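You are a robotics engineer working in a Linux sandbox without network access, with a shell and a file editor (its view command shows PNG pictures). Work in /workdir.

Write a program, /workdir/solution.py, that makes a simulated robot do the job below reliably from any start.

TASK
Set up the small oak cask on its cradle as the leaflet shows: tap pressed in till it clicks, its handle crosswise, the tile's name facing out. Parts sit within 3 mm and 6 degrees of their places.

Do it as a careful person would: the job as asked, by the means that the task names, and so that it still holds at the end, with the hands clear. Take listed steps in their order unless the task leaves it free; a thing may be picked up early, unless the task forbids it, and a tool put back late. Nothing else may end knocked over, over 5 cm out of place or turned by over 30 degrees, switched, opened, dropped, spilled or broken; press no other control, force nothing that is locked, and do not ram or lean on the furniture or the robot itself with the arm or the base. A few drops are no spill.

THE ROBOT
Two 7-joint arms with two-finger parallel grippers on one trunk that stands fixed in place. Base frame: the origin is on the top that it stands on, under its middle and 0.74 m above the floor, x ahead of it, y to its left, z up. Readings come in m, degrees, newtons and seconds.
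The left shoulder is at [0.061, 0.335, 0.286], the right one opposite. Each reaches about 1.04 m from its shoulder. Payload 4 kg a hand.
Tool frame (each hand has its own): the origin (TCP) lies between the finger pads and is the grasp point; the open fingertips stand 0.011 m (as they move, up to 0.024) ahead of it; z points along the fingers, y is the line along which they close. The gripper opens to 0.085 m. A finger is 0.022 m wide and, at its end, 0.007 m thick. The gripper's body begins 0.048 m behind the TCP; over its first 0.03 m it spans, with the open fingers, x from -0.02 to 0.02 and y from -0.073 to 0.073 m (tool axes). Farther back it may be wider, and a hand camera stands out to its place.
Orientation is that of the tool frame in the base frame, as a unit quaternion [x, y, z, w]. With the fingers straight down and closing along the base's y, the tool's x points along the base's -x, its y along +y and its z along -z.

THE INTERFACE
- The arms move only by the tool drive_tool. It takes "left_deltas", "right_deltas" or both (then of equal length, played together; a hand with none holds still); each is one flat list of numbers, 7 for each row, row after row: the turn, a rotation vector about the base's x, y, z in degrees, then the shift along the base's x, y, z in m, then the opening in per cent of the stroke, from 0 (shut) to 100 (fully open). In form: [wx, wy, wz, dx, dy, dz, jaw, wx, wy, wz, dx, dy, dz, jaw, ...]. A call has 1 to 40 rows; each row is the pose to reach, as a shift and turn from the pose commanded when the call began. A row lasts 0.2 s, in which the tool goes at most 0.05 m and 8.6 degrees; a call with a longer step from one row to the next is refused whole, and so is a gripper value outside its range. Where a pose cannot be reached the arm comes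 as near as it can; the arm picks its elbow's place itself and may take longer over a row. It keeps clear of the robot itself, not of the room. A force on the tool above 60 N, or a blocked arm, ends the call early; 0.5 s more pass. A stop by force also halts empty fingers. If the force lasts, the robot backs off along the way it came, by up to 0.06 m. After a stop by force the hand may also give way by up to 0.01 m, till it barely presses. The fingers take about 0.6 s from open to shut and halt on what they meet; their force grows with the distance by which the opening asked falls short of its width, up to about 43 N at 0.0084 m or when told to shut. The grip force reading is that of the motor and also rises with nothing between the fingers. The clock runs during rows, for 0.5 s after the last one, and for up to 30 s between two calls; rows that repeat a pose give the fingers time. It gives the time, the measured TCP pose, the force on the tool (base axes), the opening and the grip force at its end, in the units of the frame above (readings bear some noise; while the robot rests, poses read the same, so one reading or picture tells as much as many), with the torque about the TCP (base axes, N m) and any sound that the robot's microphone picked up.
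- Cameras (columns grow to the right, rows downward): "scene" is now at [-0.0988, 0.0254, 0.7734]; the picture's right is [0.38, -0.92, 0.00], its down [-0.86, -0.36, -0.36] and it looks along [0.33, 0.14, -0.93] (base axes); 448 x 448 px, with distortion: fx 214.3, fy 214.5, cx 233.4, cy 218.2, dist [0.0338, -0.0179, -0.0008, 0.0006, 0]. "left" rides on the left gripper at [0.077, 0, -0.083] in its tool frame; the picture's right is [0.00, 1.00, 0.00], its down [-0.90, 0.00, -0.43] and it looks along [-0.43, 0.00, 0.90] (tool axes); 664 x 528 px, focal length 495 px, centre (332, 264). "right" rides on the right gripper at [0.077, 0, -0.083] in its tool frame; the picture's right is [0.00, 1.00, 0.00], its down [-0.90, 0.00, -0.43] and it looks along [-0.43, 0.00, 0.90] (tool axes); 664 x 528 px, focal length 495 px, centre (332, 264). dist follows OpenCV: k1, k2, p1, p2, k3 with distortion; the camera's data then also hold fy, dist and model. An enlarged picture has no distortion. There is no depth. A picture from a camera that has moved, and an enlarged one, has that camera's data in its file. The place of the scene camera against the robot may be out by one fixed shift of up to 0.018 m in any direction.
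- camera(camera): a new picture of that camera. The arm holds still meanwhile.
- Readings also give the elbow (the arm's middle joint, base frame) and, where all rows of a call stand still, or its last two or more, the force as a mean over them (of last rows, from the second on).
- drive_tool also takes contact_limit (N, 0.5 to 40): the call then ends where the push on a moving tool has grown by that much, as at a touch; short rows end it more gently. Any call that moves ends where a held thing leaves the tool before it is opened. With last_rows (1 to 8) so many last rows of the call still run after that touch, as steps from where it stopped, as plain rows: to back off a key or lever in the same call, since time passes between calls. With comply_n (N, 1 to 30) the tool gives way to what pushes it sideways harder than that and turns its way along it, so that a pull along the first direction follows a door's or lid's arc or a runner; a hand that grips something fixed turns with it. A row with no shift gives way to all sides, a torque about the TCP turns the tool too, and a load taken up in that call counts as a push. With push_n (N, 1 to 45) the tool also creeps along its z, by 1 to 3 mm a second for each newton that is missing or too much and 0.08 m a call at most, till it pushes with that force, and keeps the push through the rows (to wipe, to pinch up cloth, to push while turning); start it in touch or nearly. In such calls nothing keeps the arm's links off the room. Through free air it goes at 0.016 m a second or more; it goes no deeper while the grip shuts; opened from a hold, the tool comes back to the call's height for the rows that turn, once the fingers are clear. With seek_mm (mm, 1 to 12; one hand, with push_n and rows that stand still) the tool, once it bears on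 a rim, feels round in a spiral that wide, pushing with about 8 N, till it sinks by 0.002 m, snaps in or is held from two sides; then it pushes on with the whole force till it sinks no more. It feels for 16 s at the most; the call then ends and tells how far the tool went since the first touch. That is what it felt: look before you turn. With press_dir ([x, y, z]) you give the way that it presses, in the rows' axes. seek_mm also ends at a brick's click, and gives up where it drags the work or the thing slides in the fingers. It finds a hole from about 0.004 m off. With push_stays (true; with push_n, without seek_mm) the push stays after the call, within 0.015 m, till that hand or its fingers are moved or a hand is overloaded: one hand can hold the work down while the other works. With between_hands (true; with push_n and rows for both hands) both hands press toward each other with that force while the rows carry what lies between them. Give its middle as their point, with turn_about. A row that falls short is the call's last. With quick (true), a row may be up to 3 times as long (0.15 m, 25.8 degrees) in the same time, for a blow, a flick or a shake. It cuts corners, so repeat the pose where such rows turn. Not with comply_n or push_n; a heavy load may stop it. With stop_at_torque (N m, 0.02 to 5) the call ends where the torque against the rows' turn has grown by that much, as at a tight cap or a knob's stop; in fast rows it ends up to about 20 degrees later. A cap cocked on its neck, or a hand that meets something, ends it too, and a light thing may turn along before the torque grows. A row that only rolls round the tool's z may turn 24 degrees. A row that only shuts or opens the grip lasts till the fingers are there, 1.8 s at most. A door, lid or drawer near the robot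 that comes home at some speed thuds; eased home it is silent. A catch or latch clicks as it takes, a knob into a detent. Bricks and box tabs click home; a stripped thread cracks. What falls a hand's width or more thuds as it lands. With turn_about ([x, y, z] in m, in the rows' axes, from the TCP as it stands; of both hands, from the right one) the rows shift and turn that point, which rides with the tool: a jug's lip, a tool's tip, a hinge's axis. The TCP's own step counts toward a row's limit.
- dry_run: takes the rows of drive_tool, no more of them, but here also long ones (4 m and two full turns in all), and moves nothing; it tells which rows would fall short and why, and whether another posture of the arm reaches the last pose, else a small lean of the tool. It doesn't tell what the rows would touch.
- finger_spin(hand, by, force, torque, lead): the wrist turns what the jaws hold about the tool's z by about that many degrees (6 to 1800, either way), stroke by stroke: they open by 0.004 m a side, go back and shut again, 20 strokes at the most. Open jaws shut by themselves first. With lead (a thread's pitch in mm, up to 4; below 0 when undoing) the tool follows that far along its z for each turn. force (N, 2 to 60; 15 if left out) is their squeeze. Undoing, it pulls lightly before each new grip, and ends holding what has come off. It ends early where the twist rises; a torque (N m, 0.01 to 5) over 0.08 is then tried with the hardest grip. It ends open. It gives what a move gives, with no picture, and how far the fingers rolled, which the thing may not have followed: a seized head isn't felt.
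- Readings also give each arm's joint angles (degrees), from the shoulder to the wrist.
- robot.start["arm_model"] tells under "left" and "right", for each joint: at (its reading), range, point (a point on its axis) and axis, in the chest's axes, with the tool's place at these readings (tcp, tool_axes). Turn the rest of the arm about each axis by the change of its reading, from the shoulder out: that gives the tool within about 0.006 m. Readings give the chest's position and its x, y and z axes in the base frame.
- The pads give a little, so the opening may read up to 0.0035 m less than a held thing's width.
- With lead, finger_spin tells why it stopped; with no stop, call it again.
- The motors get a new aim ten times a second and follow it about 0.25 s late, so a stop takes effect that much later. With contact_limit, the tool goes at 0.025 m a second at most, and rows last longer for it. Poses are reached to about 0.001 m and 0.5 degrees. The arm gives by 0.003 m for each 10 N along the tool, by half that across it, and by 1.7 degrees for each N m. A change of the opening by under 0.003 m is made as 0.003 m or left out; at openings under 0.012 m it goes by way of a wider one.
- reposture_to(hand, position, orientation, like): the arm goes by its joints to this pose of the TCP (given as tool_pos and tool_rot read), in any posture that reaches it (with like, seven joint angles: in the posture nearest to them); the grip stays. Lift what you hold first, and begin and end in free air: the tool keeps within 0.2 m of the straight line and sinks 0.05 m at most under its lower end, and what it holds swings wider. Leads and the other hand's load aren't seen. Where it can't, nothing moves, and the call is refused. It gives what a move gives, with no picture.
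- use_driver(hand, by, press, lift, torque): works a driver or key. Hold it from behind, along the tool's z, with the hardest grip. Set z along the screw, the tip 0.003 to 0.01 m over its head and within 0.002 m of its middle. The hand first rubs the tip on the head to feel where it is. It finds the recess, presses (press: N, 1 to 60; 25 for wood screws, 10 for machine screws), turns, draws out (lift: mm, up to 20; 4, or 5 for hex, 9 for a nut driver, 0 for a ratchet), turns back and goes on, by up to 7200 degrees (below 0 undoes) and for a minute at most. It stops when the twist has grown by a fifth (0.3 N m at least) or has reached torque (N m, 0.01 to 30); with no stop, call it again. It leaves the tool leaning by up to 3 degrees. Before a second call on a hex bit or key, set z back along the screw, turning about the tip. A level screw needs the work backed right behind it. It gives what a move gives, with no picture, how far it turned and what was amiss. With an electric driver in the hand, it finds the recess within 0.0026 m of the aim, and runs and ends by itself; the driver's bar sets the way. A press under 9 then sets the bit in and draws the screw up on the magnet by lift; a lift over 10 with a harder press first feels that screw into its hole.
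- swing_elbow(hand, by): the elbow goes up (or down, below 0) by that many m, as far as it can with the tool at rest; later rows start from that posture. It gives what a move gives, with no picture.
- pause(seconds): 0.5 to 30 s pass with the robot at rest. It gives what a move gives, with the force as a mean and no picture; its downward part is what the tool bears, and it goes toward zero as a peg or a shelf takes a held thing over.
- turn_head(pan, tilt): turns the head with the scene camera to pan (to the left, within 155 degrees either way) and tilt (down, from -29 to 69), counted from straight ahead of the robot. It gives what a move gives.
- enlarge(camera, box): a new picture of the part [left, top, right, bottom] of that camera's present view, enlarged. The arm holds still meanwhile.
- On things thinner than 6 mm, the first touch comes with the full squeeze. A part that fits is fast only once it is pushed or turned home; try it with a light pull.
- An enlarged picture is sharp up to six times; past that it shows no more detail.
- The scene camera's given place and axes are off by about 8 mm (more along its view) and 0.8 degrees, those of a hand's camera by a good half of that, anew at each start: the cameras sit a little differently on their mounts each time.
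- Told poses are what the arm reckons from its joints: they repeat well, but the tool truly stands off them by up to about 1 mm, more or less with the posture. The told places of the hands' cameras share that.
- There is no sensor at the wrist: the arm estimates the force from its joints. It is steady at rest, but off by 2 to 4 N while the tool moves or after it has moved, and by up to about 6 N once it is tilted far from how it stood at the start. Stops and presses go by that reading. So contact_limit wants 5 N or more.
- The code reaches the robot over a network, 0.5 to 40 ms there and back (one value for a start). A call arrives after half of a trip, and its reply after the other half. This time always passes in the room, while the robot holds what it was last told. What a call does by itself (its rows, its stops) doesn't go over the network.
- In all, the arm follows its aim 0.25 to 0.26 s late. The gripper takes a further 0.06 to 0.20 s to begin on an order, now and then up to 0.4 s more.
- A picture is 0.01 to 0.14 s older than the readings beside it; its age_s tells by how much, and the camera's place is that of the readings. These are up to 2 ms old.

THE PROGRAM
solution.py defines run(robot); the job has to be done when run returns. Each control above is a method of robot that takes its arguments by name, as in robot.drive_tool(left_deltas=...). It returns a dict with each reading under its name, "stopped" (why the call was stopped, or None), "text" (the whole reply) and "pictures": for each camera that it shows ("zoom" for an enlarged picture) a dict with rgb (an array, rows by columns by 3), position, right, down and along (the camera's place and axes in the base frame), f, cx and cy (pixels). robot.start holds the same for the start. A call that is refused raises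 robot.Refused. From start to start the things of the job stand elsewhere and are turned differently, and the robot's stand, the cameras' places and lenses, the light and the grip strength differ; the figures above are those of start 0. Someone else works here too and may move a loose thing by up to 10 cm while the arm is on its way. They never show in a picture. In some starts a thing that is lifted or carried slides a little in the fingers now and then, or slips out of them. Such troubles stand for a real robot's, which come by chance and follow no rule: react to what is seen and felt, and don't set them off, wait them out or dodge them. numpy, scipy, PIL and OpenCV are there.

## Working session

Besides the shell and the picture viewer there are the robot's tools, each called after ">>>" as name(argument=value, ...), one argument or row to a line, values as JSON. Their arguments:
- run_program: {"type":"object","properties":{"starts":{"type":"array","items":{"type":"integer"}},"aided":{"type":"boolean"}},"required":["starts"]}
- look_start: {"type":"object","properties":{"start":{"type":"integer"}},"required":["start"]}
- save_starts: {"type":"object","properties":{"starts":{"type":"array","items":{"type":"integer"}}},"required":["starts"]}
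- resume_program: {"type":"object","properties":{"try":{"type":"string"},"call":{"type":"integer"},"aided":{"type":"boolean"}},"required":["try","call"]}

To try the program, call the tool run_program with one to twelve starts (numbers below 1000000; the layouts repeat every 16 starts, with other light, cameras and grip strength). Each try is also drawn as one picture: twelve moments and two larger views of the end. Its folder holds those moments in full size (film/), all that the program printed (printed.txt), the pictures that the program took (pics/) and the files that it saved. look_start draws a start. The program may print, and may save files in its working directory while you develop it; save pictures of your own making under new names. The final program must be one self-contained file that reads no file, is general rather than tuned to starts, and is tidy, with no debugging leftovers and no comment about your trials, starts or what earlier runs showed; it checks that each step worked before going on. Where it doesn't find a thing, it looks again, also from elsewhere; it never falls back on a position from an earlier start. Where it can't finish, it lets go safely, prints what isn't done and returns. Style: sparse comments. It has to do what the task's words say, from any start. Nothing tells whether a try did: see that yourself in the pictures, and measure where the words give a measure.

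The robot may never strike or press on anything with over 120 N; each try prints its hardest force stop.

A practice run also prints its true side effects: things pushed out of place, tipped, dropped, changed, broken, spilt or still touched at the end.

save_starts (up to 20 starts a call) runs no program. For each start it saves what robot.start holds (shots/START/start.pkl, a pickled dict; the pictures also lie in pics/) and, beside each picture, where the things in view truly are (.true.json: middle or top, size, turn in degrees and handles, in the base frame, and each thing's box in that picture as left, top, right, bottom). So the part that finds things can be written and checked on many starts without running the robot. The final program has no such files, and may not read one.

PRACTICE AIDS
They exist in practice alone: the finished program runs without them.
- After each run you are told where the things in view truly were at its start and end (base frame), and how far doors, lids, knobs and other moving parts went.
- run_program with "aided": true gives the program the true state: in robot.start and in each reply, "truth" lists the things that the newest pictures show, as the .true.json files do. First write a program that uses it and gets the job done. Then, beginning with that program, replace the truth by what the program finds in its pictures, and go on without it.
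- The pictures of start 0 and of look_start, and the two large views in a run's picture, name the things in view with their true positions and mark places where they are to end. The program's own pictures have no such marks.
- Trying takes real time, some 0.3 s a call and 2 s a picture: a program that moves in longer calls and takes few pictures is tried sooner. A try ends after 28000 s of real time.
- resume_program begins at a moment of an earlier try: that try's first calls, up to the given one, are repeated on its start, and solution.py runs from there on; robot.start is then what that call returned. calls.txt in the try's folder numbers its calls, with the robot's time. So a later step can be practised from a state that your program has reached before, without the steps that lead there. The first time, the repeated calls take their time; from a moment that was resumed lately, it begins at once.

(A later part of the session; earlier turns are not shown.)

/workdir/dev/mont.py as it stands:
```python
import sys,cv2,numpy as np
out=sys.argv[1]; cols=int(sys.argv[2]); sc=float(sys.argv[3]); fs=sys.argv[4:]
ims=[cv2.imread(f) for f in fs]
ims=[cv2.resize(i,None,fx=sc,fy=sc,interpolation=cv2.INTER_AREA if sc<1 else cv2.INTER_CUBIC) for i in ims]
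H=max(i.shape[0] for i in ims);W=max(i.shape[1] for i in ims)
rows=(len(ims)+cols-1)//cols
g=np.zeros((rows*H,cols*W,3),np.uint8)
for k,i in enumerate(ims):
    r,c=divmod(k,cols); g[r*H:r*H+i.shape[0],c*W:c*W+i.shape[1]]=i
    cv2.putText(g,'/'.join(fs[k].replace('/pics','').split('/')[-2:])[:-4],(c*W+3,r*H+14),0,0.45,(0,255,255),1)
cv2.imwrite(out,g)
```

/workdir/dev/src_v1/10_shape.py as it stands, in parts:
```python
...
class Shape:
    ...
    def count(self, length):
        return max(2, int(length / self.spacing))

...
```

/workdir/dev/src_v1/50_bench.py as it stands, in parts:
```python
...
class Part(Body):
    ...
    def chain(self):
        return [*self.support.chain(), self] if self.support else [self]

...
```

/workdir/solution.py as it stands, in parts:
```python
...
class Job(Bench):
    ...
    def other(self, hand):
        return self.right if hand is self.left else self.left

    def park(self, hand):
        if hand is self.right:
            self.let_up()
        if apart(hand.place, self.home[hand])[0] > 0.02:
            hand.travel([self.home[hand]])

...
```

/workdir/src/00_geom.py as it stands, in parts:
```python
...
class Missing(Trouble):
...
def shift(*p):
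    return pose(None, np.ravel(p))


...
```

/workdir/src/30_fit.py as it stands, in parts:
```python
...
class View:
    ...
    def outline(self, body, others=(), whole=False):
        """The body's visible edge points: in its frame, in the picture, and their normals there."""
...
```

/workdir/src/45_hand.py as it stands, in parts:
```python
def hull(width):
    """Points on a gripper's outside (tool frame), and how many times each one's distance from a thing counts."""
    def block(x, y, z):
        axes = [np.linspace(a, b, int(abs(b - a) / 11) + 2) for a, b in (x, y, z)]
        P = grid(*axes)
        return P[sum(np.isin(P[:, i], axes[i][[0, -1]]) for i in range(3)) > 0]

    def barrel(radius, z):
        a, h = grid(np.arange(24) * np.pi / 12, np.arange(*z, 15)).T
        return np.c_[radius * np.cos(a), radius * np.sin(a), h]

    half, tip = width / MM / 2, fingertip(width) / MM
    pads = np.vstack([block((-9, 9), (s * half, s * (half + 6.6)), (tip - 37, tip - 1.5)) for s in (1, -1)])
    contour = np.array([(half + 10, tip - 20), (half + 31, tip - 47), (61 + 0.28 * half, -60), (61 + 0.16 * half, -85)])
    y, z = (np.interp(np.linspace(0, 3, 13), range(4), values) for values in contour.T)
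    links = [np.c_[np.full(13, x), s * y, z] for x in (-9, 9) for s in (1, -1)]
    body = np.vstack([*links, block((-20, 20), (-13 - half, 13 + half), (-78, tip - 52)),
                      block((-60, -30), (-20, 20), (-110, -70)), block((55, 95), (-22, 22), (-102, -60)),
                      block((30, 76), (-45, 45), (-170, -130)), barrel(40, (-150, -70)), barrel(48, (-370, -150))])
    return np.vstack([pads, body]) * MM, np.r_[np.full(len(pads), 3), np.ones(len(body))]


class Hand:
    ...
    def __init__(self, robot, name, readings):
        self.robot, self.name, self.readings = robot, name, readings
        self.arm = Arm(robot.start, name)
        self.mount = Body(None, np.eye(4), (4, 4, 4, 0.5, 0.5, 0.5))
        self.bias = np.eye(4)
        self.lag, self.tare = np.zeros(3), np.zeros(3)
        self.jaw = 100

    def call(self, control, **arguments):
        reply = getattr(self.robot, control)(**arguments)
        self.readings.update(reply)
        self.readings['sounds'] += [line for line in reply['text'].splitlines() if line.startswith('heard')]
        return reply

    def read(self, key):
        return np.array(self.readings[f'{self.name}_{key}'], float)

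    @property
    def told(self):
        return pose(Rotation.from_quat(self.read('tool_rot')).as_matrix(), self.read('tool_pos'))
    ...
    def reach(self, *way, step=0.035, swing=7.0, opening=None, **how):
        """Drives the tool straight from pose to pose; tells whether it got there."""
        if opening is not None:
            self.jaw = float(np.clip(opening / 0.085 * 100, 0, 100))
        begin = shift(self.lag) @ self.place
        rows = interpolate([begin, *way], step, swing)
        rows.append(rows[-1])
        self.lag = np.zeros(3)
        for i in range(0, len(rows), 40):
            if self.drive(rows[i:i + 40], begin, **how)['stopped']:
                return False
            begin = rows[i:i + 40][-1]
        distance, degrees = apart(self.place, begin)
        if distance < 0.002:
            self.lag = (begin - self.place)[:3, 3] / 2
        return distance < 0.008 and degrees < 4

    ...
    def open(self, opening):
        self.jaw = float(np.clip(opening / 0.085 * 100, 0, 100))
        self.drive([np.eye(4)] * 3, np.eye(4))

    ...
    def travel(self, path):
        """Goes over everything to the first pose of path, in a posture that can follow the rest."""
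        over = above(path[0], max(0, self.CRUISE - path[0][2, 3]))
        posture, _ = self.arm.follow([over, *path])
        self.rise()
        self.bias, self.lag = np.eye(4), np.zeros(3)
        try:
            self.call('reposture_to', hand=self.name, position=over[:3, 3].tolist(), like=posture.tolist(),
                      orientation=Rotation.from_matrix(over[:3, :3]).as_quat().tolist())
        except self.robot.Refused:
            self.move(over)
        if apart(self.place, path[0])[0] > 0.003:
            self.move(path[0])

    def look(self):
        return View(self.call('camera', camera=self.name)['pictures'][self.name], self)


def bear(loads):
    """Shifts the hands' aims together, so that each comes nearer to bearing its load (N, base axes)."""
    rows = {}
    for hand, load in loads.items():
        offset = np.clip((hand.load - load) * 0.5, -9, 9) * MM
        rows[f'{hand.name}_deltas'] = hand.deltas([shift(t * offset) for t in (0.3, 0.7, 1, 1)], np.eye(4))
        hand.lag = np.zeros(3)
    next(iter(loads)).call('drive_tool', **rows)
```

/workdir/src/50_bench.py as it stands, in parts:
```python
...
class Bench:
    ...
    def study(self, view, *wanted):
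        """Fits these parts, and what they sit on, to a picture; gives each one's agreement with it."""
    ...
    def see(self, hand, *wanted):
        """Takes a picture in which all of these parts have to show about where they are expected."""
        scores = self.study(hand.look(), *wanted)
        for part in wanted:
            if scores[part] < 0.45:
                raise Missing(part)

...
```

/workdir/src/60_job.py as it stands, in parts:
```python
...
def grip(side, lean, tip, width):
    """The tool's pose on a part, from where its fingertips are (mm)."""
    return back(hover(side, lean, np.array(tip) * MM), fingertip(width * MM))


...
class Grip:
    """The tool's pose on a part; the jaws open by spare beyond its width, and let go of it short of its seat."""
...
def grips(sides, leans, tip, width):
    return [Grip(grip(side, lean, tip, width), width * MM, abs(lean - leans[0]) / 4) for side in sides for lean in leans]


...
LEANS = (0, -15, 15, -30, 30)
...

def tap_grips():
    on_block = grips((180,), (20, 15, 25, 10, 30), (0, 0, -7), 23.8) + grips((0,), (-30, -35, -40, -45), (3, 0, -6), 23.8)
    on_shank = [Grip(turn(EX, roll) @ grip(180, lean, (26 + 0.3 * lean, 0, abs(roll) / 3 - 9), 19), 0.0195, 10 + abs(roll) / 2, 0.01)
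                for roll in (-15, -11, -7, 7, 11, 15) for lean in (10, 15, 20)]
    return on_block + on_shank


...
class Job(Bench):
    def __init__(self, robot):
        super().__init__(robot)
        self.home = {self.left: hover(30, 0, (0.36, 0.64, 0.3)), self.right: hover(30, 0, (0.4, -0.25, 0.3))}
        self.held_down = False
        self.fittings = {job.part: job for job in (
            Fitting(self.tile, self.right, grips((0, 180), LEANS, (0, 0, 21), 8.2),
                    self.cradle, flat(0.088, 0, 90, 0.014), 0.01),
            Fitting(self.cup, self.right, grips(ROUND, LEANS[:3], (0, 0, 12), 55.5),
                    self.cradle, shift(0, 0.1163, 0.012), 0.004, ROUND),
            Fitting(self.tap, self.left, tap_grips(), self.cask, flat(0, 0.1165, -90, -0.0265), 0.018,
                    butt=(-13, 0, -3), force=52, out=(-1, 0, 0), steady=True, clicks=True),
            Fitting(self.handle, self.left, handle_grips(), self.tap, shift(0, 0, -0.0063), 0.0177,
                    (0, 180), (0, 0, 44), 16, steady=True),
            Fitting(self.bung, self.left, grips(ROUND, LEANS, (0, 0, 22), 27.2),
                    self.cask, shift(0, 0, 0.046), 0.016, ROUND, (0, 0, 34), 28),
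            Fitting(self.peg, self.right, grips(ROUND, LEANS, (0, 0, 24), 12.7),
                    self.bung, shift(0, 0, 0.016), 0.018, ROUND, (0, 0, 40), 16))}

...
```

```bash
cd /workdir && cat src/65_cask.py dev/hook.py dev/e11.py dev/e13.py dev/build.py dev/lg.py dev/t15.py dev/lib.py
```

```text
    # ------------------------------------------------------------ the cask

    def plan_cask(self):
        """Picks how far the fingers on the rim are slewed to the front; gives their pose on the cask and the path."""
        plans = []
        for slew in range(10, 56, 5):
            a = np.radians(slew)
            tip = np.array([-slew ** 2 / 270, -71.9 - 6.3 * np.sin(a) + 4.7 * np.cos(a), 49.3]) * MM
            ahead = np.array([-np.sin(a), np.cos(a), 0])
            hold = back(frame(ahead, np.cross(ahead, EZ), tip), fingertip(0.01))
            start, end = self.cask.place @ hold, self.cradle.T @ SADDLE @ inv(SAG) @ hold
            near = back(start, 0.025)
            via = pose((turn(EZ, 20) @ near)[:3, :3], near[:3, 3] + [0.03, 0, 0.075])
            path = [above(self.cradle.T @ SADDLE @ hold, 0.125), via, near, start,
                    above(start, 0.03), above(self.cask.place @ inv(SAG) @ hold, 0.1), above(end, 0.05), end]
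            room = min(self.room_for(T, 0.024, (self.cask,)) for T in (near, start, end)) / MM
            worth = self.right.arm.follow(path)[1]
            plans.append((2 * min(room, 8) - 100 * (room < 0) + min(worth, 5) - slew / 3, hold, path))
        score, hold, path = max(plans, key=itemgetter(0))
        if score < -60:
            raise Trouble('no room to take the cask')
        return hold, path

    def take_cask(self):
        """Pinches the top of the rim at the blind end, since the belly is too wide for the jaws."""
        hand, cask = self.right, self.cask
        hold, path = self.plan_cask()
        hand.travel(path)
        self.left.travel([gaze(carry(self.cradle.T, (0, 0.04, 0.11)), 0.34, 65, 45)])
        hand.move(path[1], opening=0.024)
        self.see(hand, cask)
        hand.move(back(cask.place @ hold, 0.025))
        self.see(hand, cask)
        hand.move(cask.place @ hold, step=0.004, contact_limit=10)
        self.see(hand, cask)
        hand.open(0)
        if abs(hand.width - 0.01) > 0.003:
            raise Trouble('missed the cask')
        cask.expect(hand, inv(hand.place) @ cask.place @ SAG, (3, 3, 3, 3, 2, 3))
        hand.move(above(hand.place, 0.03), step=0.005)

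    def seat_cask(self):
        hand, cask = self.right, self.cask

        def tool_at(height):
            return above(self.cradle.T @ SADDLE, height) @ inv(cask.T)

        if cask.parent is not hand:
            self.take_cask()
        level = flat(*cask.place[:2, 3], yaw_of(cask.place), 0.175) @ inv(cask.T)
        hand.move(level, tool_at(0.056), tool_at(0.035), step=0.015, swing=3)
        self.see(self.left, self.cradle, cask)
        hand.move(tool_at(0.008), step=0.006, swing=2)
        self.see(self.left, self.cradle, cask)
        hand.move(tool_at(0.003), step=0.003)
        hand.reach(tool_at(-0.004), step=0.002)
        cask.sit(self.cradle, SADDLE, (1, 3, 2, 2, 3, 2))
        hand.open(0.024)
        hand.move(shift(-0.03 * cask.place[:3, 1]) @ hand.place, step=0.006)
        self.see(self.left, cask)
        error = untwist(inv(SADDLE) @ cask.T)
        if np.abs(error[[0, 2]]).max() > 0.002 or abs(error[1]) > 0.006 or apart(cask.T, SADDLE)[1] > 3.5:
            raise Trouble('the cask does not sit right')
        cask.sit(self.cradle, SADDLE, SADDLED)

    def hold_down(self):
        """Bears on the cask with open fingers, so that it neither slides nor tips under the other hand."""
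        hand, astride = self.right, grip(-90, 10, (0, -32, 51.3), 64)
        if not self.held_down:
            hand.open(0.064)
            hand.travel([back(self.cask.place @ astride, 0.06), self.cask.place @ astride])
            self.see(hand, self.cask)
            hand.move(above(self.cask.place @ astride, 0.008), step=0.012)
            hand.zero()
            self.held_down = True
            hand.reach(above(self.cask.place @ astride, -0.003), step=0.003)
        for _ in range(8):
            if np.linalg.norm(hand.load - HOLD_DOWN * EZ) < 5:
                return
            bear({hand: HOLD_DOWN * EZ})
        if hand.load[2] < HOLD_DOWN - 10:
            raise Trouble('could not hold the cask down')

    def let_up(self):
        while self.held_down:
            before = self.right.load[2]
            bear({self.right: -5 * EZ})
            self.held_down = 5 < self.right.load[2] < before

    def inspect(self, *parts):
        """Looks at the cradle from the front, where shifts along the cask show best."""
        self.park(self.right)
        self.left.open(0.085)
        self.left.travel([gaze(carry(self.cradle.T, (0, 0.03, 0.1)), 0.33, 10, 42)])
        self.see(self.left, self.cradle, *parts)

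    def centre_cask(self):
        """Pushes the cask along its saddles, by the top of a rim, till it lies in their middle."""
        hand = self.left
        for _ in range(4):
            self.inspect(self.cask)
            offset = self.cask.T[1, 3]
            if abs(offset) < 0.0012:
                return
            end = np.sign(offset)
            touch = self.cradle.T @ SADDLE @ grip(90 * end, 0, (0, 91 * end, 41), 0)
            clear = shift(self.cradle.T[:3, 1] * (offset + 0.005 * end)) @ touch
            hand.open(0)
            hand.travel([above(clear, 0.04), touch])
            self.see(hand, self.cask)
            touch = self.cask.place @ grip(90 * end, 0, (0, 91 * end, 41), 0)
            hand.move(shift(self.cradle.T[:3, 1] * 0.005 * end) @ touch, step=0.01)
            hand.reach(shift(-self.cradle.T[:3, 1] * offset) @ touch, step=0.001)
            hand.move(clear, step=0.003)
        if abs(offset) > 0.003:
            raise Trouble('the cask is off the middle of the cradle')


import pickle
np.set_printoptions(precision=2,suppress=True,linewidth=200)
TRUTH={}
_call=Hand.call
_n=[0]
def vec(T):
    v=untwist(T); return np.r_[v[:3]*1e3,np.degrees(v[3:])]
_log=open('log.txt','w')
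_print=print
def log(*a):
    _print(*a,file=_log,flush=True)
def print(*a,**k):
    log('PRINT',*a); _print(*a)
def _logged(self,control,**a):
    try: r=_call(self,control,**a)
    except self.robot.Refused as e:
        log('REFUSED',control,self.name,e); raise
    for t in r.get('truth') or []: TRUTH[t['name']]=t
    _n[0]+=1
    if control in('camera','enlarge'):
        p=dict(next(iter(r['pictures'].values()))); p.update(hand=self.name,width=self.width,told=self.told,truth=dict(TRUTH),joints=self.read('joint angles'))
        p['rgb']=cv2.imencode('.png',p['rgb'])[1]
        pickle.dump(p,open(f'p{_n[0]:03d}.pkl','wb'))
    else:
        extra=[l for l in r['text'].split('\n') if not l.startswith(('time','left_','right_','chest','head pan','left joints','right joints','stopped'))]
        both=len([k for k in a if 'deltas' in k])>1
        log(f'  {_n[0]}',control[:5],self.name[0],np.round(self.told[:3,3]*1e3,1),*([np.round(np.array(r['right_tool_pos'])*1e3,1)] if both else []),'F',r['left_ft_force'],r['right_ft_force'],'w',round(self.width*1e3,1),'g',r.get(self.name+'_finger_force'),'J',np.round(self.read('joint angles')).astype(int),('STOP '+r['stopped'][:150]) if r['stopped'] else '',' | '.join(extra)[:300])
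    return r
Hand.call=_logged
def _state(j):
    return {p.name:dict(T=p.T,prior=p.prior,sigma=p.sigma,parent=p.parent and p.parent.name) for p in j.parts}
_study=Bench.study
def _seen(self,v,*w):
    old={p:p.place for p in self.parts}; before=_state(self); bias=v.hand.bias
    s=_study(self,v,*w)
    log(f'{_n[0]} see',v.hand.name[0],'slack',vec(v.slack.T))
    for p,a in s.items():
        log(f'      {p.name} {a:.2f} moved',vec(inv(old[p])@p.place),('inhand '+str(vec(p.T)[:3])) if isinstance(p.parent,Hand) else ('seat '+str(vec(inv(p.prior)@p.T))) if p.parent else '')
    im=v.rgb[...,::-1].copy()
    for b in s:
        P,uv,n=v.outline(b,self.parts)
        if len(uv)==0: continue
        off,cl=v.edges_near(uv,n,3)
        for q,o,c in zip(uv,off,cl):
            cv2.circle(im,tuple(np.round(q*16).astype(int)),14,(0,255,0) if abs(o)<0.7 and c>0.1 else (0,255,255) if abs(o)<1.3 and c>.1 else (0,0,255),-1,cv2.LINE_AA,4)
    cv2.imwrite(f'v{_n[0]:03d}.jpg',im)
    pickle.dump(dict(mount=v.hand.mount.T,slack=v.slack.T,before=before,after=_state(self),wanted=[p.name for p in w],told={h.name:(h.told,h.bias) for h in (self.left,self.right)}),open(f's{_n[0]:03d}.pkl','wb'))
    return s
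Bench.study=_seen
def _wrap(name):
    f=getattr(Job,name)
    def g(self,*a,**k):
        what=a[0] if a else None
        tag=getattr(getattr(what,'part',what),'name','')
        log('==',name,tag,_n[0])
        if name in('fit_part','seat_cask','centre_cask'): checkpoint(self,f'{_n[0]:03d}')
        try: r=f(self,*a,**k)
        except Trouble as e:
            log('!! TROUBLE in',name,e); raise
        if name=='plan':
            h=what.grip.hold; log('   plan: side',yaw_of(r[1]).round(),yaw_of(r[5]).round(),'lean',angle(h[:3,2],-EZ).round(),'roll',np.degrees(np.arcsin(h[2,1])).round())
        if name=='plan_cask': log('   slew',round(angle(r[0][:3,2],EY)))
        return r
    setattr(Job,name,g)
for _name in ('plan','plan_cask','take','set_in','press_home','fit_part','take_cask','seat_cask','hold_down','centre_cask','inspect','find_again','recover'):
    if hasattr(Job,_name): _wrap(_name)

def checkpoint(j,tag):
    st=dict(n=_n[0],readings={k:v for k,v in j.readings.items() if k not in('pictures',)},parts=_state(j),held=j.held_down,
      fittings={p.name:(f.seat,f.grip and vars(f.grip)) for p,f in j.fittings.items()},
      hands={h.name:dict(mount=h.mount.T,bias=h.bias,lag=h.lag,tare=h.tare,jaw=h.jaw) for h in (j.left,j.right)})
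    pickle.dump(st,open(f'c{tag}.pkl','wb'))
def restore(robot,path):
    st=pickle.load(open(path,'rb'))
    class R:
        def __getattr__(s,k): return getattr(robot,k)
    r=R(); r.start={**st['readings'],**robot.start}
    j=Job(r); _n[0]=st['n']; by={p.name:p for p in (*j.parts,j.left,j.right)}; j.held_down=st['held']
    for p in j.parts:
        d=st['parts'][p.name]
        for k in('T','prior','sigma'): setattr(p,k,d[k])
        p.parent=d['parent'] and by[d['parent']]
    for p,f in j.fittings.items():
        f.seat,g=st['fittings'][p.name]; f.grip=g and Grip(**g)
    for h in (j.left,j.right):
        d=st['hands'][h.name]; h.mount.T=d['mount']; h.bias=d['bias']; h.lag=d['lag']; h.tare=d['tare']; h.jaw=d['jaw']
    return j

def run(robot):
    j=Job(robot)
    j.look_round()
    log(vec(j.left.mount.T),vec(j.right.mount.T))
    steps=[lambda:j.fit_part(j.tile),lambda:j.fit_part(j.cup),j.seat_cask,lambda:j.fit_part(j.tap),lambda:j.fit_part(j.handle),j.centre_cask,
           lambda:j.fit_part(j.bung),lambda:j.fit_part(j.peg),lambda:j.inspect(*j.fittings),lambda:j.park(j.left)]
    for step in steps:
        for k in range(3):
            try:
                step(); break
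            except Trouble as e:
                print('TROUBLE',_n[0],e)
                held=[p for p in j.parts if isinstance(p.parent,Hand)]
                if isinstance(e,Missing) and e.part not in held and k<2:
                    hand=held[0].parent if held else (j.left if e.part.place[1,3]>0.25 else j.right)
                    try:
                        j.find_again(hand,e.part.chain[0]); continue
                    except Trouble as e: print('TROUBLE',_n[0],e)
                checkpoint(j,'end')
                for h in (j.left,j.right): h.look()
                return

def run(robot):
    j=restore(robot,'/workdir/runs/020_start39/c051.pkl')
    hand,cask=j.right,j.cask
    j.take_cask()
    def tool_at(height): return above(j.cradle.T @ SADDLE, height) @ inv(cask.T)
    level = flat(*cask.place[:2, 3], yaw_of(cask.place), 0.175) @ inv(cask.T)
    here=hand.place
    j.study(j.left.look(),cask)
    try:
        for T in [between(here,level,t) for t in (0.5,1)]+[between(level,tool_at(0.056),t) for t in (0.2,0.4,0.6,0.8,1)]:
            hand.move(T,step=0.015,swing=3); j.study(j.left.look(),cask)
    except Trouble as e:
        print(e); j.left.look()
import sys,glob
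parts=sorted(glob.glob('src/*.py'))+sys.argv[1:]
open('solution.py','w').write(''.join(open(f).read() for f in parts))
import sys,re
run=sys.argv[1]; a=int(sys.argv[2]) if len(sys.argv)>2 else 0; b=int(sys.argv[3]) if len(sys.argv)>3 else 9999
flags=sys.argv[4] if len(sys.argv)>4 else ''
n=0
for l in open(f'runs/{run}/log.txt'):
    m=re.match(r'\s*(\d+) (drive|repos|see|pause)',l)
    if m: n=int(m.group(1))
    if not a<=n<=b: continue
    if 'J' not in flags: l=re.sub(r'J \[[^]]*\]','',l)
    if 'c' not in flags and re.match(r'\s+(cradle|t\w+ holder) ',l): continue
    l=re.sub(r'(?<=\d)\.(?=[ \]])','',l); l=re.sub(r'\[ +','[',l); l=re.sub(r' +',' ',l).replace(', ',' ')
    l=re.sub(r'(\d\.\d)\d(?=[ \]])',lambda m:m.group(0) if l[m.end():].startswith(' moved') else m.group(1),l)
    if 's' not in flags: l=re.sub(r' slack.*','',l)
    print(l.rstrip()[:200])
exec(open('dev/lib.py').read())
def mkjob(i):
    class R: pass
    r=R(); r.start=pickle.load(open(f'shots/{i}/start.pkl','rb')); T={}
    for f in glob.glob(f'shots/{i}/pics/*.true.json'):
        for t in json.load(open(f))['things']: T[t['name']]=t
    if i==11: T['tile holder']=dict(centre=[.133,-.044,0],yaw=96)
    j=Job(r)
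    for n in ('cradle','cask','cup','tile_holder','tap_holder'): getattr(j,n).T=truthpose(n,T[NAMES[n]])
    return j
def raw(j,T,w,p):
    P,W=hull(w); P=carry(T,P); return '%.0f/%.0f'%tuple(j.clearance(P[m],(p,))*1e3 for m in (W>1,W==1))
def put(j,p):
    f=j.fittings[p]; p.expect(f.support,f.seat,SEATED)
if __name__=='__main__':
  for i in map(int,sys.argv[1:]):
    j=mkjob(i); out=[]
    for p in (j.tile,j.cup,j.cask,j.tap,j.handle,j.bung,j.peg):
        try:
            if p is j.cask:
                h,path=j.plan_cask(); out.append(f'cask {round(angle(h[:3,2],EY))} room {min(j.room_for(T,0.024,(p,)) for T in (path[2],path[3],path[-1]))*1e3:.0f} w {j.right.arm.follow(path)[1]:.0f}')
            else:
                f=j.fittings[p]; r=j.plan(f); h=f.grip.hold
                out.append(f"{p.name[-4:]} {yaw_of(r[1]):.0f}>{yaw_of(r[5]):.0f} L{angle(h[:3,2],-EZ):.0f} R{np.degrees(np.arcsin(h[2,1])):.0f} {raw(j,r[1],f.grip.opening,p)} {raw(j,r[5],f.grip.opening,p)} w{f.hand.arm.follow(r)[1]:.0f}".replace(' R0','').replace(' R-0','').replace(' L0',''))
        except Trouble as e: out.append('!!'+str(e))
        if p is j.cask: p.expect(j.cradle,SADDLE,SEATED)
        else: put(j,p)
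    print(i,' | '.join(out))
import pickle,glob,json,os,sys,time
exec(''.join(open(f).read() for f in sorted(glob.glob('src/*.py'))))
np.set_printoptions(precision=2,suppress=True,linewidth=200)
NAMES=dict(cradle='cask cradle',cask='small oak cask',tap='wooden tap',handle='tap handle',bung='cask bung',peg='vent peg',tile='name tile',cup='drip cup',tap_holder='tap holder',tile_holder='tile holder')
def truthpose(name,t):
    x,y,z=t['centre']; yaw=t['yaw']
    if name=='cradle': return flat(x,y,yaw-90)@shift(-0.0203,-0.0325,0)
    if name=='cask': return flat(x,y,yaw-180,z)
    if name=='tap': return flat(x,y,yaw+90,0.0365)@shift(-0.0285,0,0)
    if name.endswith('holder'): return flat(x,y,yaw)
    return flat(x,y,yaw,t['foot_top_z'][0])
SH=dict(cradle=cradle_shape(),cask=cask_shape(),tap=tap_shape(),handle=handle_shape(),bung=bung_shape(),peg=peg_shape(),tile=tile_shape(),cup=cup_shape(),tap_holder=holder_shape(210),tile_holder=holder_shape(150))
def load(run):
    out=[]
    for f in sorted(glob.glob(f'runs/{run}/p[0-9]*.pkl')):
        p=pickle.load(open(f,'rb'))
        if p['rgb'].ndim<3: p['rgb']=cv2.imdecode(p['rgb'],cv2.IMREAD_UNCHANGED)
        out.append(p)
    return out
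def draw(view,bodies,sc=1):
    im=cv2.resize(view.rgb,None,fx=sc,fy=sc,interpolation=cv2.INTER_CUBIC)[...,::-1].copy()
    for b in bodies:
        P,uv,n=view.outline(b,[o for o in bodies])
        if len(uv)==0: continue
        off,cl=view.edges_near(uv,n,3)
        for q,o,c in zip(uv,off,cl):
            col=(0,255,0) if abs(o)<0.7 and c>0.1 else (0,255,255) if abs(o)<1.3 and c>.1 else (0,0,255)
            cv2.circle(im,tuple(np.round(((q+0.5)*sc-0.5)*16).astype(int)),16,col,-1,cv2.LINE_AA,4)
    return im
def sheet(ims,cols,out='dev/m.png'):
    H=max(i.shape[0] for i in ims);W=max(i.shape[1] for i in ims); rows=(len(ims)+cols-1)//cols
    g=np.zeros((rows*H,cols*W,3),np.uint8)
    for k,i in enumerate(ims):
        r,c=divmod(k,cols); g[r*H:r*H+i.shape[0],c*W:c*W+i.shape[1]]=i
    cv2.imwrite(out,g)
def vec(T):
    v=untwist(T); return np.r_[v[:3]*1e3,np.degrees(v[3:])]
def reload(run,n,state='before'):
    """Job, view and wanted parts as they were at picture n of a run."""
    p=pickle.load(open(f'runs/{run}/p{n:03d}.pkl','rb')); s=pickle.load(open(f'runs/{run}/s{n:03d}.pkl','rb'))
    p['rgb']=cv2.imdecode(p['rgb'],cv2.IMREAD_UNCHANGED)
    class R: pass
    r=R(); r.start=pickle.load(open('shots/0/start.pkl','rb')); j=Job(r); by={q.name:q for q in (*j.parts,j.left,j.right)}
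    for h in (j.left,j.right):
        T,h.bias=s['told'][h.name]
        j.readings[h.name+'_tool_pos']=T[:3,3]; j.readings[h.name+'_tool_rot']=Rotation.from_matrix(T[:3,:3]).as_quat()
    h=by[p['hand']]; j.readings[h.name+'_grip_width']=p['width']; h.mount.T=s['mount']
    for q in j.parts:
        if q.name not in s[state]: continue
        d=s[state][q.name]
        for k in('T','prior','sigma'): setattr(q,k,d[k])
        q.parent=d['parent'] and by[d['parent']]
    v=View(p,h)
    if state=='after': v.slack.T=s['slack']
    return j,v,[by[w] for w in s['wanted']]
def shots(pattern):
    for f in sorted(glob.glob(f'runs/{pattern}/s[0-9]*.pkl')):
        s=pickle.load(open(f,'rb'))
        if 'before' in s: yield f.split('/')[1],int(f[-7:-4]),s
```

View /workdir/start0/pics/000_scene.png

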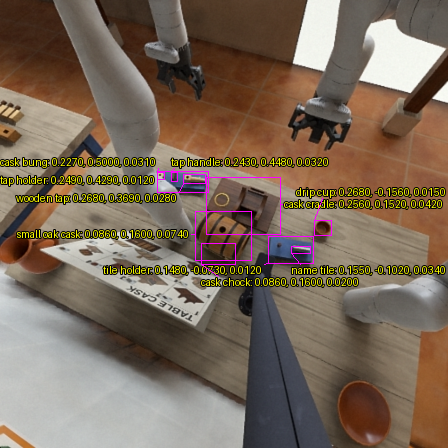

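```bash
cd /workdir && grep -rhoE "STOP [^|]{0,110}|[^|]{0,60}out of reach[^|]{0,80}" runs/02*/log.txt runs/01[5-9]*/log.txt | sed -E 's/[-0-9.]+/N/g' | sort | uniq -c | sort -rn | head -12
cat > dev/ed.py <<'EOF'
def sub(path, old, new, count=1):
    s = open(path).read()
    assert s.count(old) >= 1, (path, old)
    assert count != 1 or s.count(old) == 1, ('many', path, old)
    open(path, 'w').write(s.replace(old, new))
EOF
cat > /tmp/ed1.py <<'EOF'
exec(open('dev/ed.py').read())
H='src/45_hand.py'
sub(H,"[(half + 10, tip - 20), (half + 31","[(half + 12, tip - 24), (half + 31")
sub(H,"    links = [np.c_[np.full(13, x), s * y, z] for x in (-9, 9) for s in (1, -1)]",
      "    links = [np.c_[x * np.where(z < tip - 40, 14, 8), s * y, z] for x in (-1, 0, 1) for s in (1, -1)]")
sub(H,"        self.bias = np.eye(4)\n        self.lag, self.tare = np.zeros(3), np.zeros(3)\n        self.jaw = 100\n",
      "        self.bias, self.tare, self.jaw = np.eye(4), np.zeros(3), 100\n        readings[f'{name}_aim'] = self.read('tool_pos')\n")
sub(H,"""startswith('heard')]
        return reply""","""startswith('heard')]
        for name in ('left', 'right'):
            rows = arguments.get(f'{name}_deltas')
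            if reply['stopped'] or name == arguments.get('hand') or rows and 'out of reach' in reply['text']:
                self.readings[f'{name}_aim'] = np.array(self.readings[f'{name}_tool_pos'])
            elif rows:
                self.readings[f'{name}_aim'] = self.readings[f'{name}_aim'] + rows[-4:-1]
        return reply""")
sub(H,"        begin = shift(self.lag) @ self.place\n","        lag = self.read('aim') - self.read('tool_pos')\n        begin = shift(lag if np.linalg.norm(lag) > 0.002 else lag / 2) @ self.place\n")
sub(H,"        rows.append(rows[-1])\n        self.lag = np.zeros(3)\n","        rows.append(rows[-1])\n")
sub(H,"        if distance < 0.002:\n            self.lag = (begin - self.place)[:3, 3] / 2\n","")
sub(H,"        self.bias, self.lag = np.eye(4), np.zeros(3)\n","        self.bias = np.eye(4)\n")
sub(H,"        hand.lag = np.zeros(3)\n","")
K='dev/hook.py'
sub(K,"lag=h.lag,","")
sub(K," h.lag=d['lag'];","")
sub(K,"h.jaw=d['jaw']\n","h.jaw=d['jaw']\n        if h.name+'_aim' in st['readings']: j.readings[h.name+'_aim']=st['readings'][h.name+'_aim']\n")
EOF
python3 /tmp/ed1.py && python3 dev/t15.py $(seq 0 15)
```

```text
      9 STOP stopped in row N (right hand): the held thing left the tool; the commanded pose is now the measured one 
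      1 STOP stopped in row N (left hand): it sank and bears again, or is held from two sides; the commanded pose is now th
      1 N, N] w N J [ N  N  N  N N N N]  right hand out of reach, approached as far as the arm can: row N (row N: the arm is stretched; short by
0 tile 103>90 L15 11/23 11/5 w15 | cup 65>60 L15 16/23 17/30 w15 | cask 40 room 8 w 6 | tap 112>95 L25 R-15 1/21 5/4 w9 | ndle 17>-0 L15 15/21 21/2 w15 | bung 47>60 L15 13/30 10/30 w15 |  peg 103>90 15/25 8/30 w15
1 tile 58>90 L15 11/28 11/5 w14 | cup 62>60 18/30 19/19 w15 | cask 10 room 11 w 10 | tap 110>90 L20 6/20 29/21 w15 | ndle 110>90 16/30 17/16 w15 | bung 110>120 16/30 12/30 w15 |  peg 58>60 15/30 8/30 w15
2 tile 127>90 13/22 13/16 w15 | cup -98>-90 18/30 19/20 w15 | cask 10 room 18 w 11 | tap 111>90 L20 6/20 29/21 w15 | ndle 111>90 16/30 17/16 w15 | bung 111>120 16/30 12/30 w15 |  peg 7>-0 15/16 8/30 w15
3 tile 73>90 13/30 13/16 w15 | cup 111>120 18/30 19/19 w15 | cask 10 room 8 w 4 | tap -84>-90 L30 5/15 27/20 w12 | ndle 96>90 L15 14/30 17/30 w13 | bung 66>60 L15 13/30 10/30 w15 |  peg 103>90 15/30 8/30 w15
4 tile 76>90 L15 11/30 11/5 w15 | cup 127>120 18/17 19/19 w15 | cask 15 room 21 w 10 | tap -73>-90 L30 5/15 27/20 w6 | ndle 107>90 16/30 17/16 w10 | bung 107>120 16/30 12/30 w15 |  peg 76>90 15/30 8/30 w15
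5 tile -79>-90 13/30 13/16 w8 | cup 68>60 18/25 19/19 w15 | cask 35 room 9 w 10 | tap -61>-90 L35 4/11 28/26 w-2 | ndle 119>90 L30 11/26 17/29 w3 | bung 29>30 L15 13/30 8/30 w15 |  peg 101>90 15/30 8/30 w15
6 tile 114>90 L15 11/25 11/5 w11 | cup 128>120 18/29 19/19 w15 | cask 25 room 18 w 6 | tap 61>90 L20 6/20 29/21 w0 | ndle 61>90 L10 15/30 17/26 w8 | bung 61>60 16/30 12/30 w15 |  peg 84>90 L15 13/17 6/28 w15
7 tile -92>-90 13/30 13/16 w11 | cup 69>60 18/30 19/19 w15 | cask 15 room 8 w 9 | tap 132>95 L25 R-15 1/21 5/4 w9 | ndle 37>-0 L15 15/21 21/2 w14 | bung 67>60 L15 13/30 10/30 w15 |  peg 118>120 15/30 8/30 w15
8 tile 74>90 L30 8/22 8/0 w15 | cup 106>120 18/30 19/19 w15 | cask 15 room 5 w 2 | tap 132>94 L21 R-15 2/22 7/1 w11 | ndle 128>90 L10 15/30 17/6 w4 | bung 38>30 L15 13/30 8/30 w15 |  peg 104>90 L15 13/24 6/28 w15
9 tile 86>90 L15 11/15 11/5 w15 | cup -53>-60 18/30 19/19 w15 | cask 35 room 14 w 10 | tap 115>90 L15 7/23 29/17 w1 | ndle 115>90 16/30 17/16 w14 | bung -95>-90 16/30 13/30 w15 |  peg 116>120 15/24 8/30 w15
10 tile 110>90 L15 11/30 11/5 w1 | cup 103>90 18/30 19/30 w15 | cask 10 room 18 w 8 | tap -55>-90 L40 3/6 29/29 w-2 | ndle -55>90 L15 14/30 17/30 w4 | bung 35>30 L15 13/30 8/30 w15 |  peg 80>90 L15 13/25 6/28 w15
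11 tile 96>90 13/29 13/16 w10 | cup 96>90 18/21 19/30 w12 | cask 30 room 17 w 4 | tap -71>-90 L30 5/15 27/20 w14 | ndle 109>90 16/30 17/16 w9 | bung 109>120 16/30 12/30 w15 |  peg 156>150 15/18 8/30 w15
12 tile -65>-90 L15 11/30 11/5 w9 | cup 124>120 18/30 19/19 w15 | cask 30 room 18 w 10 | tap 59>90 L20 6/20 29/21 w0 | ndle 59>90 16/30 17/16 w9 | bung 59>60 16/30 12/30 w15 |  peg 85>90 L15 13/26 6/28 w15
13 tile 67>90 L15 11/30 11/5 w15 | cup 102>90 18/30 19/30 w15 | cask 30 room 13 w 8 | tap 95>90 L15 7/23 29/17 w1 | ndle -85>-90 L10 15/30 17/26 w8 | bung 95>90 16/30 13/30 w12 |  peg 67>60 15/16 8/30 w15
14 tile 84>90 L15 11/17 11/5 w15 | cup -63>-60 18/30 19/19 w15 | cask 50 room 13 w 5 | tap -69>-90 L30 5/15 27/20 w-0 | ndle 111>90 L15 14/30 17/30 w6 | bung 51>60 L15 13/30 10/30 w15 |  peg 144>150 15/16 8/30 w15
15 tile 95>90 13/26 13/16 w11 | cup 67>60 18/17 19/19 w12 | cask 55 room 7 w 3 | tap -110>-90 L30 5/15 27/20 w12 | ndle 70>90 16/30 17/16 w9 | bung 70>60 16/30 12/30 w15 |  peg -175>180 15/21 8/30 w15
```

```bash
cd /workdir && cat > /tmp/ed2.py <<'EOF'
exec(open('dev/ed.py').read())
J='src/60_job.py'
sub(J,"def tap_grips():","""def tile_grips():
    return [option for side, way in ((0, -1), (180, 1)) for lean in LEANS
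            for option in grips((side,), (lean,), (way * lean / 3, 0, 22), 8.2)]


def tap_grips():""")
sub(J,"grips((0, 180), LEANS, (0, 0, 21), 8.2),\n                    self.cradle,","tile_grips(), self.cradle,")
sub(J,"""    return [option for side, way in ((0, -1), (180, 1)) for lean in LEANS
            for option in grips((side,), (lean,), (way * lean / 3, 0, 22), 8.2)]""",
"""    return [Grip(grip(side, lean, (way * lean / 3, 0, 21), 8.2), 0.0082, abs(lean) / 4)
            for side, way in ((0, -1), (180, 1)) for lean in LEANS]""")
sub('src/50_bench.py','''        """Takes a picture in which all of these parts have to show about where they are expected."""
        scores = self.study(hand.look(), *wanted)
        for part in wanted:
            if scores[part] < 0.45:
                raise Missing(part)''','''        """Takes a picture in which all of these parts have to show about where they are expected, unless hidden."""
        view = hand.look()
        scores = self.study(view, *wanted)
        for part in wanted:
            hidden = part is not wanted[-1] and len(view.outline(part, self.parts)[0]) < 30
            if scores[part.chain[0] if hidden else part] < 0.45:
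                raise Missing(part)''')
EOF
python3 /tmp/ed2.py && python3 dev/t15.py $(seq 0 15) | cut -c1-60; python3 dev/lg.py 020_start34 100 135 c | tail -40
```

```text
0 tile 103>90 L15 11/23 11/7 w15 | cup 65>60 L15 16/23 17/30
1 tile 58>90 L15 11/29 11/7 w15 | cup 62>60 18/30 19/19 w15 
2 tile 127>90 13/22 13/16 w15 | cup -98>-90 18/30 19/20 w15 
3 tile 73>90 13/30 13/16 w15 | cup 111>120 18/30 19/19 w15 |
4 tile 76>90 L15 11/30 11/7 w15 | cup 127>120 18/17 19/19 w1
5 tile -79>-90 13/30 13/16 w8 | cup 68>60 18/25 19/19 w15 | 
6 tile 114>90 L15 11/28 11/7 w9 | cup 128>120 18/29 19/19 w1
7 tile -92>-90 13/30 13/16 w11 | cup 69>60 18/30 19/19 w15 |
8 tile 74>90 L30 8/18 8/5 w15 | cup 106>120 18/30 19/19 w15 
9 tile 86>90 L15 11/13 11/7 w15 | cup -53>-60 18/30 19/19 w1
10 tile 110>90 L30 8/18 8/5 w10 | cup 103>90 18/30 19/30 w15
11 tile 96>90 13/29 13/16 w10 | cup 96>90 18/21 19/30 w12 | 
12 tile 115>90 L15 11/30 11/7 w8 | cup 124>120 18/30 19/19 w
13 tile 67>90 L15 11/30 11/7 w15 | cup 102>90 18/30 19/30 w1
14 tile 84>90 L15 11/17 11/7 w15 | cup -63>-60 18/30 19/19 w
15 tile 95>90 13/26 13/16 w11 | cup 67>60 18/17 19/19 w12 | 
 100 drive r [334.6 124.4 184.4] F [-1.0 13.0 -6.6] [0.1 -10.9 42.4] w 66.8
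 101 drive r [334.5 123.3 184.2] F [-1.7 10.5 -6.4] [-0.5 -5.3 43.1] w 66.8
== set_in tap 101
 102 drive l [335.8 336.5 109.4] F [-1.3 -1.5 -0.5] [0.0 2.0 41.7] w 24.0
103 see l
 cradle 0.60 moved [-0.5 -0.5 -0 0 0.0 -0.1 ]
 cask 0.00 moved [-0.5 -0.5 -0 0 0.2 -0.0] seat [0 -0 0 0 0 0]
 tap 0.21 moved [-0.7 -0.2 -0.4 1.0 0.2 0.0] inhand [-2.2 0.1 15.4]
!! TROUBLE in set_in the cask is not where it was expected
!! TROUBLE in fit_part the cask is not where it was expected
PRINT TROUBLE 103 the cask is not where it was expected
== find_again left 103
 104 drive l [335.4 336.5 291.3] F [-0.6 -0.6 0.1] [0.0 2.1 41.8] w 24.0
 105 repos l [300.6 170.5 311.6] F [-1.0 6.1 -2.3] [-1.4 -1.1 42.7] w 24.0
106 see l
 cradle 0.80 moved [0.1 0.3 -0 -0 -0 0 ]
106 see l
 cradle 0.80 moved [0.0 0.0 -0 -0 -0 -0 ]
== fit_part tap 106
== hold_down 106
== set_in tap 106
 107 drive l [334.7 340.1 107 ] F [-1.6 -0.2 1.6] [-0.6 2.0 41.4] w 24.0
108 see l
 cradle 0.62 moved [-0.3 -0.4 -0 0 0.0 -0.0]
 cask 0.08 moved [-0.3 -0.4 -0 0 0.0 -0.0] seat [0 -0 0 0 0 0]
 tap 0.27 moved [-0.2 -0.5 -0.0 0.6 0.6 0.4] inhand [-3.0 0.0 15.5 ]
!! TROUBLE in set_in the cask is not where it was expected
!! TROUBLE in fit_part the cask is not where it was expected
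PRINT TROUBLE 108 the cask is not where it was expected
```

```bash
cd /workdir && ls runs/020_start34/v*.jpg | tr '\n' ' '; python3 dev/lg.py 020_start34 76 100 c | cut -c1-140; python3 dev/mont.py dev/m.png 2 0.8 $(ls runs/020_start34/v0[89]*.jpg | tail -3) runs/020_start34/v103.jpg
```

```text
runs/020_start34/v020.jpg runs/020_start34/v023.jpg runs/020_start34/v027.jpg runs/020_start34/v029.jpg runs/020_start34/v035.jpg runs/020_start34/v039.jpg runs/020_start34/v042.jpg runs/020_start34/v046.jpg runs/020_start34/v048.jpg runs/020_start34/v053.jpg runs/020_start34/v058.jpg runs/020_start34/v060.jpg runs/020_start34/v062.jpg runs/020_start34/v066.jpg runs/020_start34/v068.jpg runs/020_start34/v073.jpg runs/020_start34/v076.jpg runs/020_start34/v079.jpg runs/020_start34/v086.jpg runs/020_start34/v093.jpg runs/020_start34/v095.jpg runs/020_start34/v099.jpg runs/020_start34/v103.jpg runs/020_start34/v106.jpg runs/020_start34/v108.jpg 76 see l
 tap holder 1.00 moved [-0.4 0.0 -0.0 -0 -0.0 -0.0]
 tap 0.84 moved [1.0 0.1 0.2 -0.0 0.0 -0.3] seat [0.6 0.2 0.2 -0.0 0.0 -0.3 ]
 77 drive l [281.4 502.5 84.3] F [-1.4 -0.7 0.4] [-1.6 0.5 1.0] w 43.5
 78 drive l [284.3 492.3 50.6] F [-1.6 0.6 0.4] [-1.7 0.6 1.0] w 43.5
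79 see l
 tap holder 0.58 moved [1.3 -0.2 -0 -0 -0.0 0.0]
 tap 0.80 moved [-1.3 -0.3 0.0 0.0 0.7 0.3] seat [0.6 -0.4 0.4 0.0 0.8 -0.0]
 80 drive l [284.5 492.5 50.7] F [-1.5 0.7 0.6] [-1.5 0.5 1.0] w 24.0
 81 drive l [284.6 492.2 75.8] F [-0.8 0.0 -0.1] [-1.6 0.6 0.9] w 24.0
== hold_down 81
 82 drive r [338.1 46.8 157 ] F [-0.8 0.0 -0.1] [-1.7 0.6 0.9] w 64.0
 83 drive r [337.6 47.6 289.4] F [-0.9 -0.1 0.0] [-1.2 -0.3 1.1] w 64.0
 84 repos r [334.5 124.2 290.1] F [-0.9 -0.1 -0.1] [-0.1 -1.5 -1.4] w 64.0
 85 drive r [334.4 124.2 244.5] F [-0.9 0.0 -0.1] [0.8 -1.5 -1.2] w 64.0
86 see r
 cradle 0.84 moved [1.2 0.2 0 0 -0 0.2]
 cask 0.86 moved [0.8 0.6 0.8 -0.1 0.1 -0.2 ] seat [-0.0 1.2 0.0 0.0 0.0 -0.1]
 87 drive r [335 134.9 194 ] F [-0.8 0.0 -0.1] [-0.5 -1.7 1.5] w 64.0
 88 drive r [334.6 135.3 186.7] F [-0.8 -0.1 0.0] [-0.7 -2.7 8.3] w 64.8
 89 drive r [334.7 135.5 186.2] F [-0.9 0.0 -0.1] [-3.5 -6.0 20.9] w 66.0
 90 drive r [334.7 135.5 186.2] F [-0.8 0.0 -0.1] [-2.8 -6.4 33.8] w 66.0
 91 drive r [334.7 135.3 186.2] F [-0.8 0.0 -0.1] [-1.4 -3.7 41.6] w 66.0
== set_in tap 91
 92 drive l [335 342.2 105.2] F [-1.8 -0.2 -0.1] [-1.3 -3.4 41.5] w 24.0
93 see l
 cradle 0.62 moved [-1.5 -0.5 0 0 0.0 -0.1]
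 cask 0.50 moved [-1.3 -1.4 -0.0 -0.0 -0.6 -0.0] seat [0.0 0.3 -0.0 -0.0 -0.5 -0.0]
 tap 0.71 moved [1.2 0.5 -0.3 -0.2 -0.5 -0.2] inhand [-2.2 0.0 15.2]
 94 drive l [334.7 318.8 105.9] F [-1.3 0.1 -0.4] [-1.4 -3.5 41.4] w 24.0
95 see l
 cradle 0.59 moved [0.1 0.3 -0 0 0.0 0.0]
 cask 0.00 moved [0.1 -0.0 0.0 0.0 0.3 0.0] seat [0.0 -0.0 0 0 -0.2 -0.0]
 tap 0.72 moved [-0.3 -0.3 -0.3 -0.0 -0.0 0.0] inhand [-2.3 0.0 15.3]
!! TROUBLE in set_in the cask is not where it was expected
!! TROUBLE in fit_part the cask is not where it was expected
PRINT TROUBLE 95 the cask is not where it was expected
== find_again left 95
 96 drive l [334.6 318.5 291.4] F [-1.8 -1.6 0.2] [-1.1 -2.9 40.1] w 24.0
 97 repos l [300.7 176.5 309.2] F [-0.4 15.1 -5.2] [-7.0 -15.1 42.6] w 24.0
 98 drive l [300.3 172.9 310.2] F [0.8 20.8 -7.7] [-6.4 -21.4 41.7] w 24.0
99 see l
 cradle 0.71 moved [0.4 0.4 -0 -0 0 0.0]
99 see l
 cradle 0.71 moved [0.0 0.0 -0 -0 0 -0 ]
== fit_part tap 99
== hold_down 99
 100 drive r [334.6 124.4 184.4] F [-1.0 13.0 -6.6] [0.1 -10.9 42.4] w 66.8
```

View /workdir/dev/m.png

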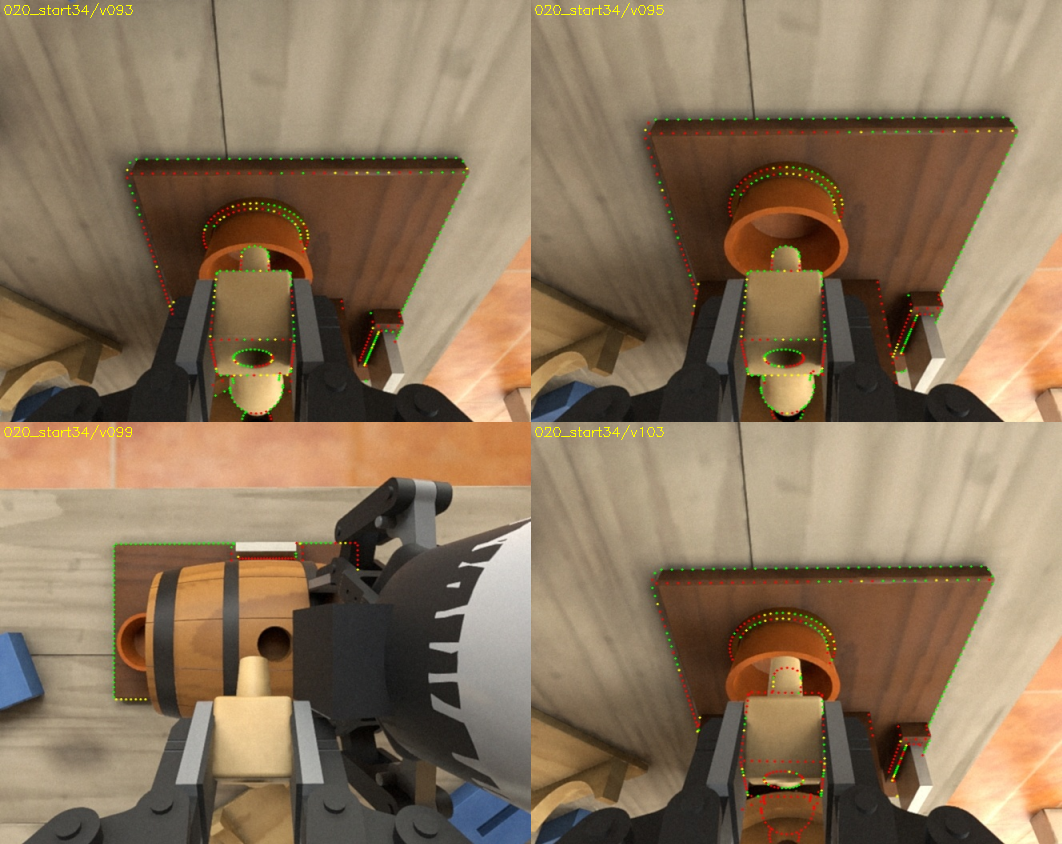

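```bash
cd /workdir && python3 - <<'EOF'
exec(open('dev/ed.py').read())
sub('dev/e11.py',"                    try:\n","                    try:\n                        j.park(j.other(hand))\n")
EOF
python3 dev/build.py dev/hook.py dev/e11.py && python3 -m pyflakes solution.py | head
```

```text
python3.13: No module named pyflakes
```

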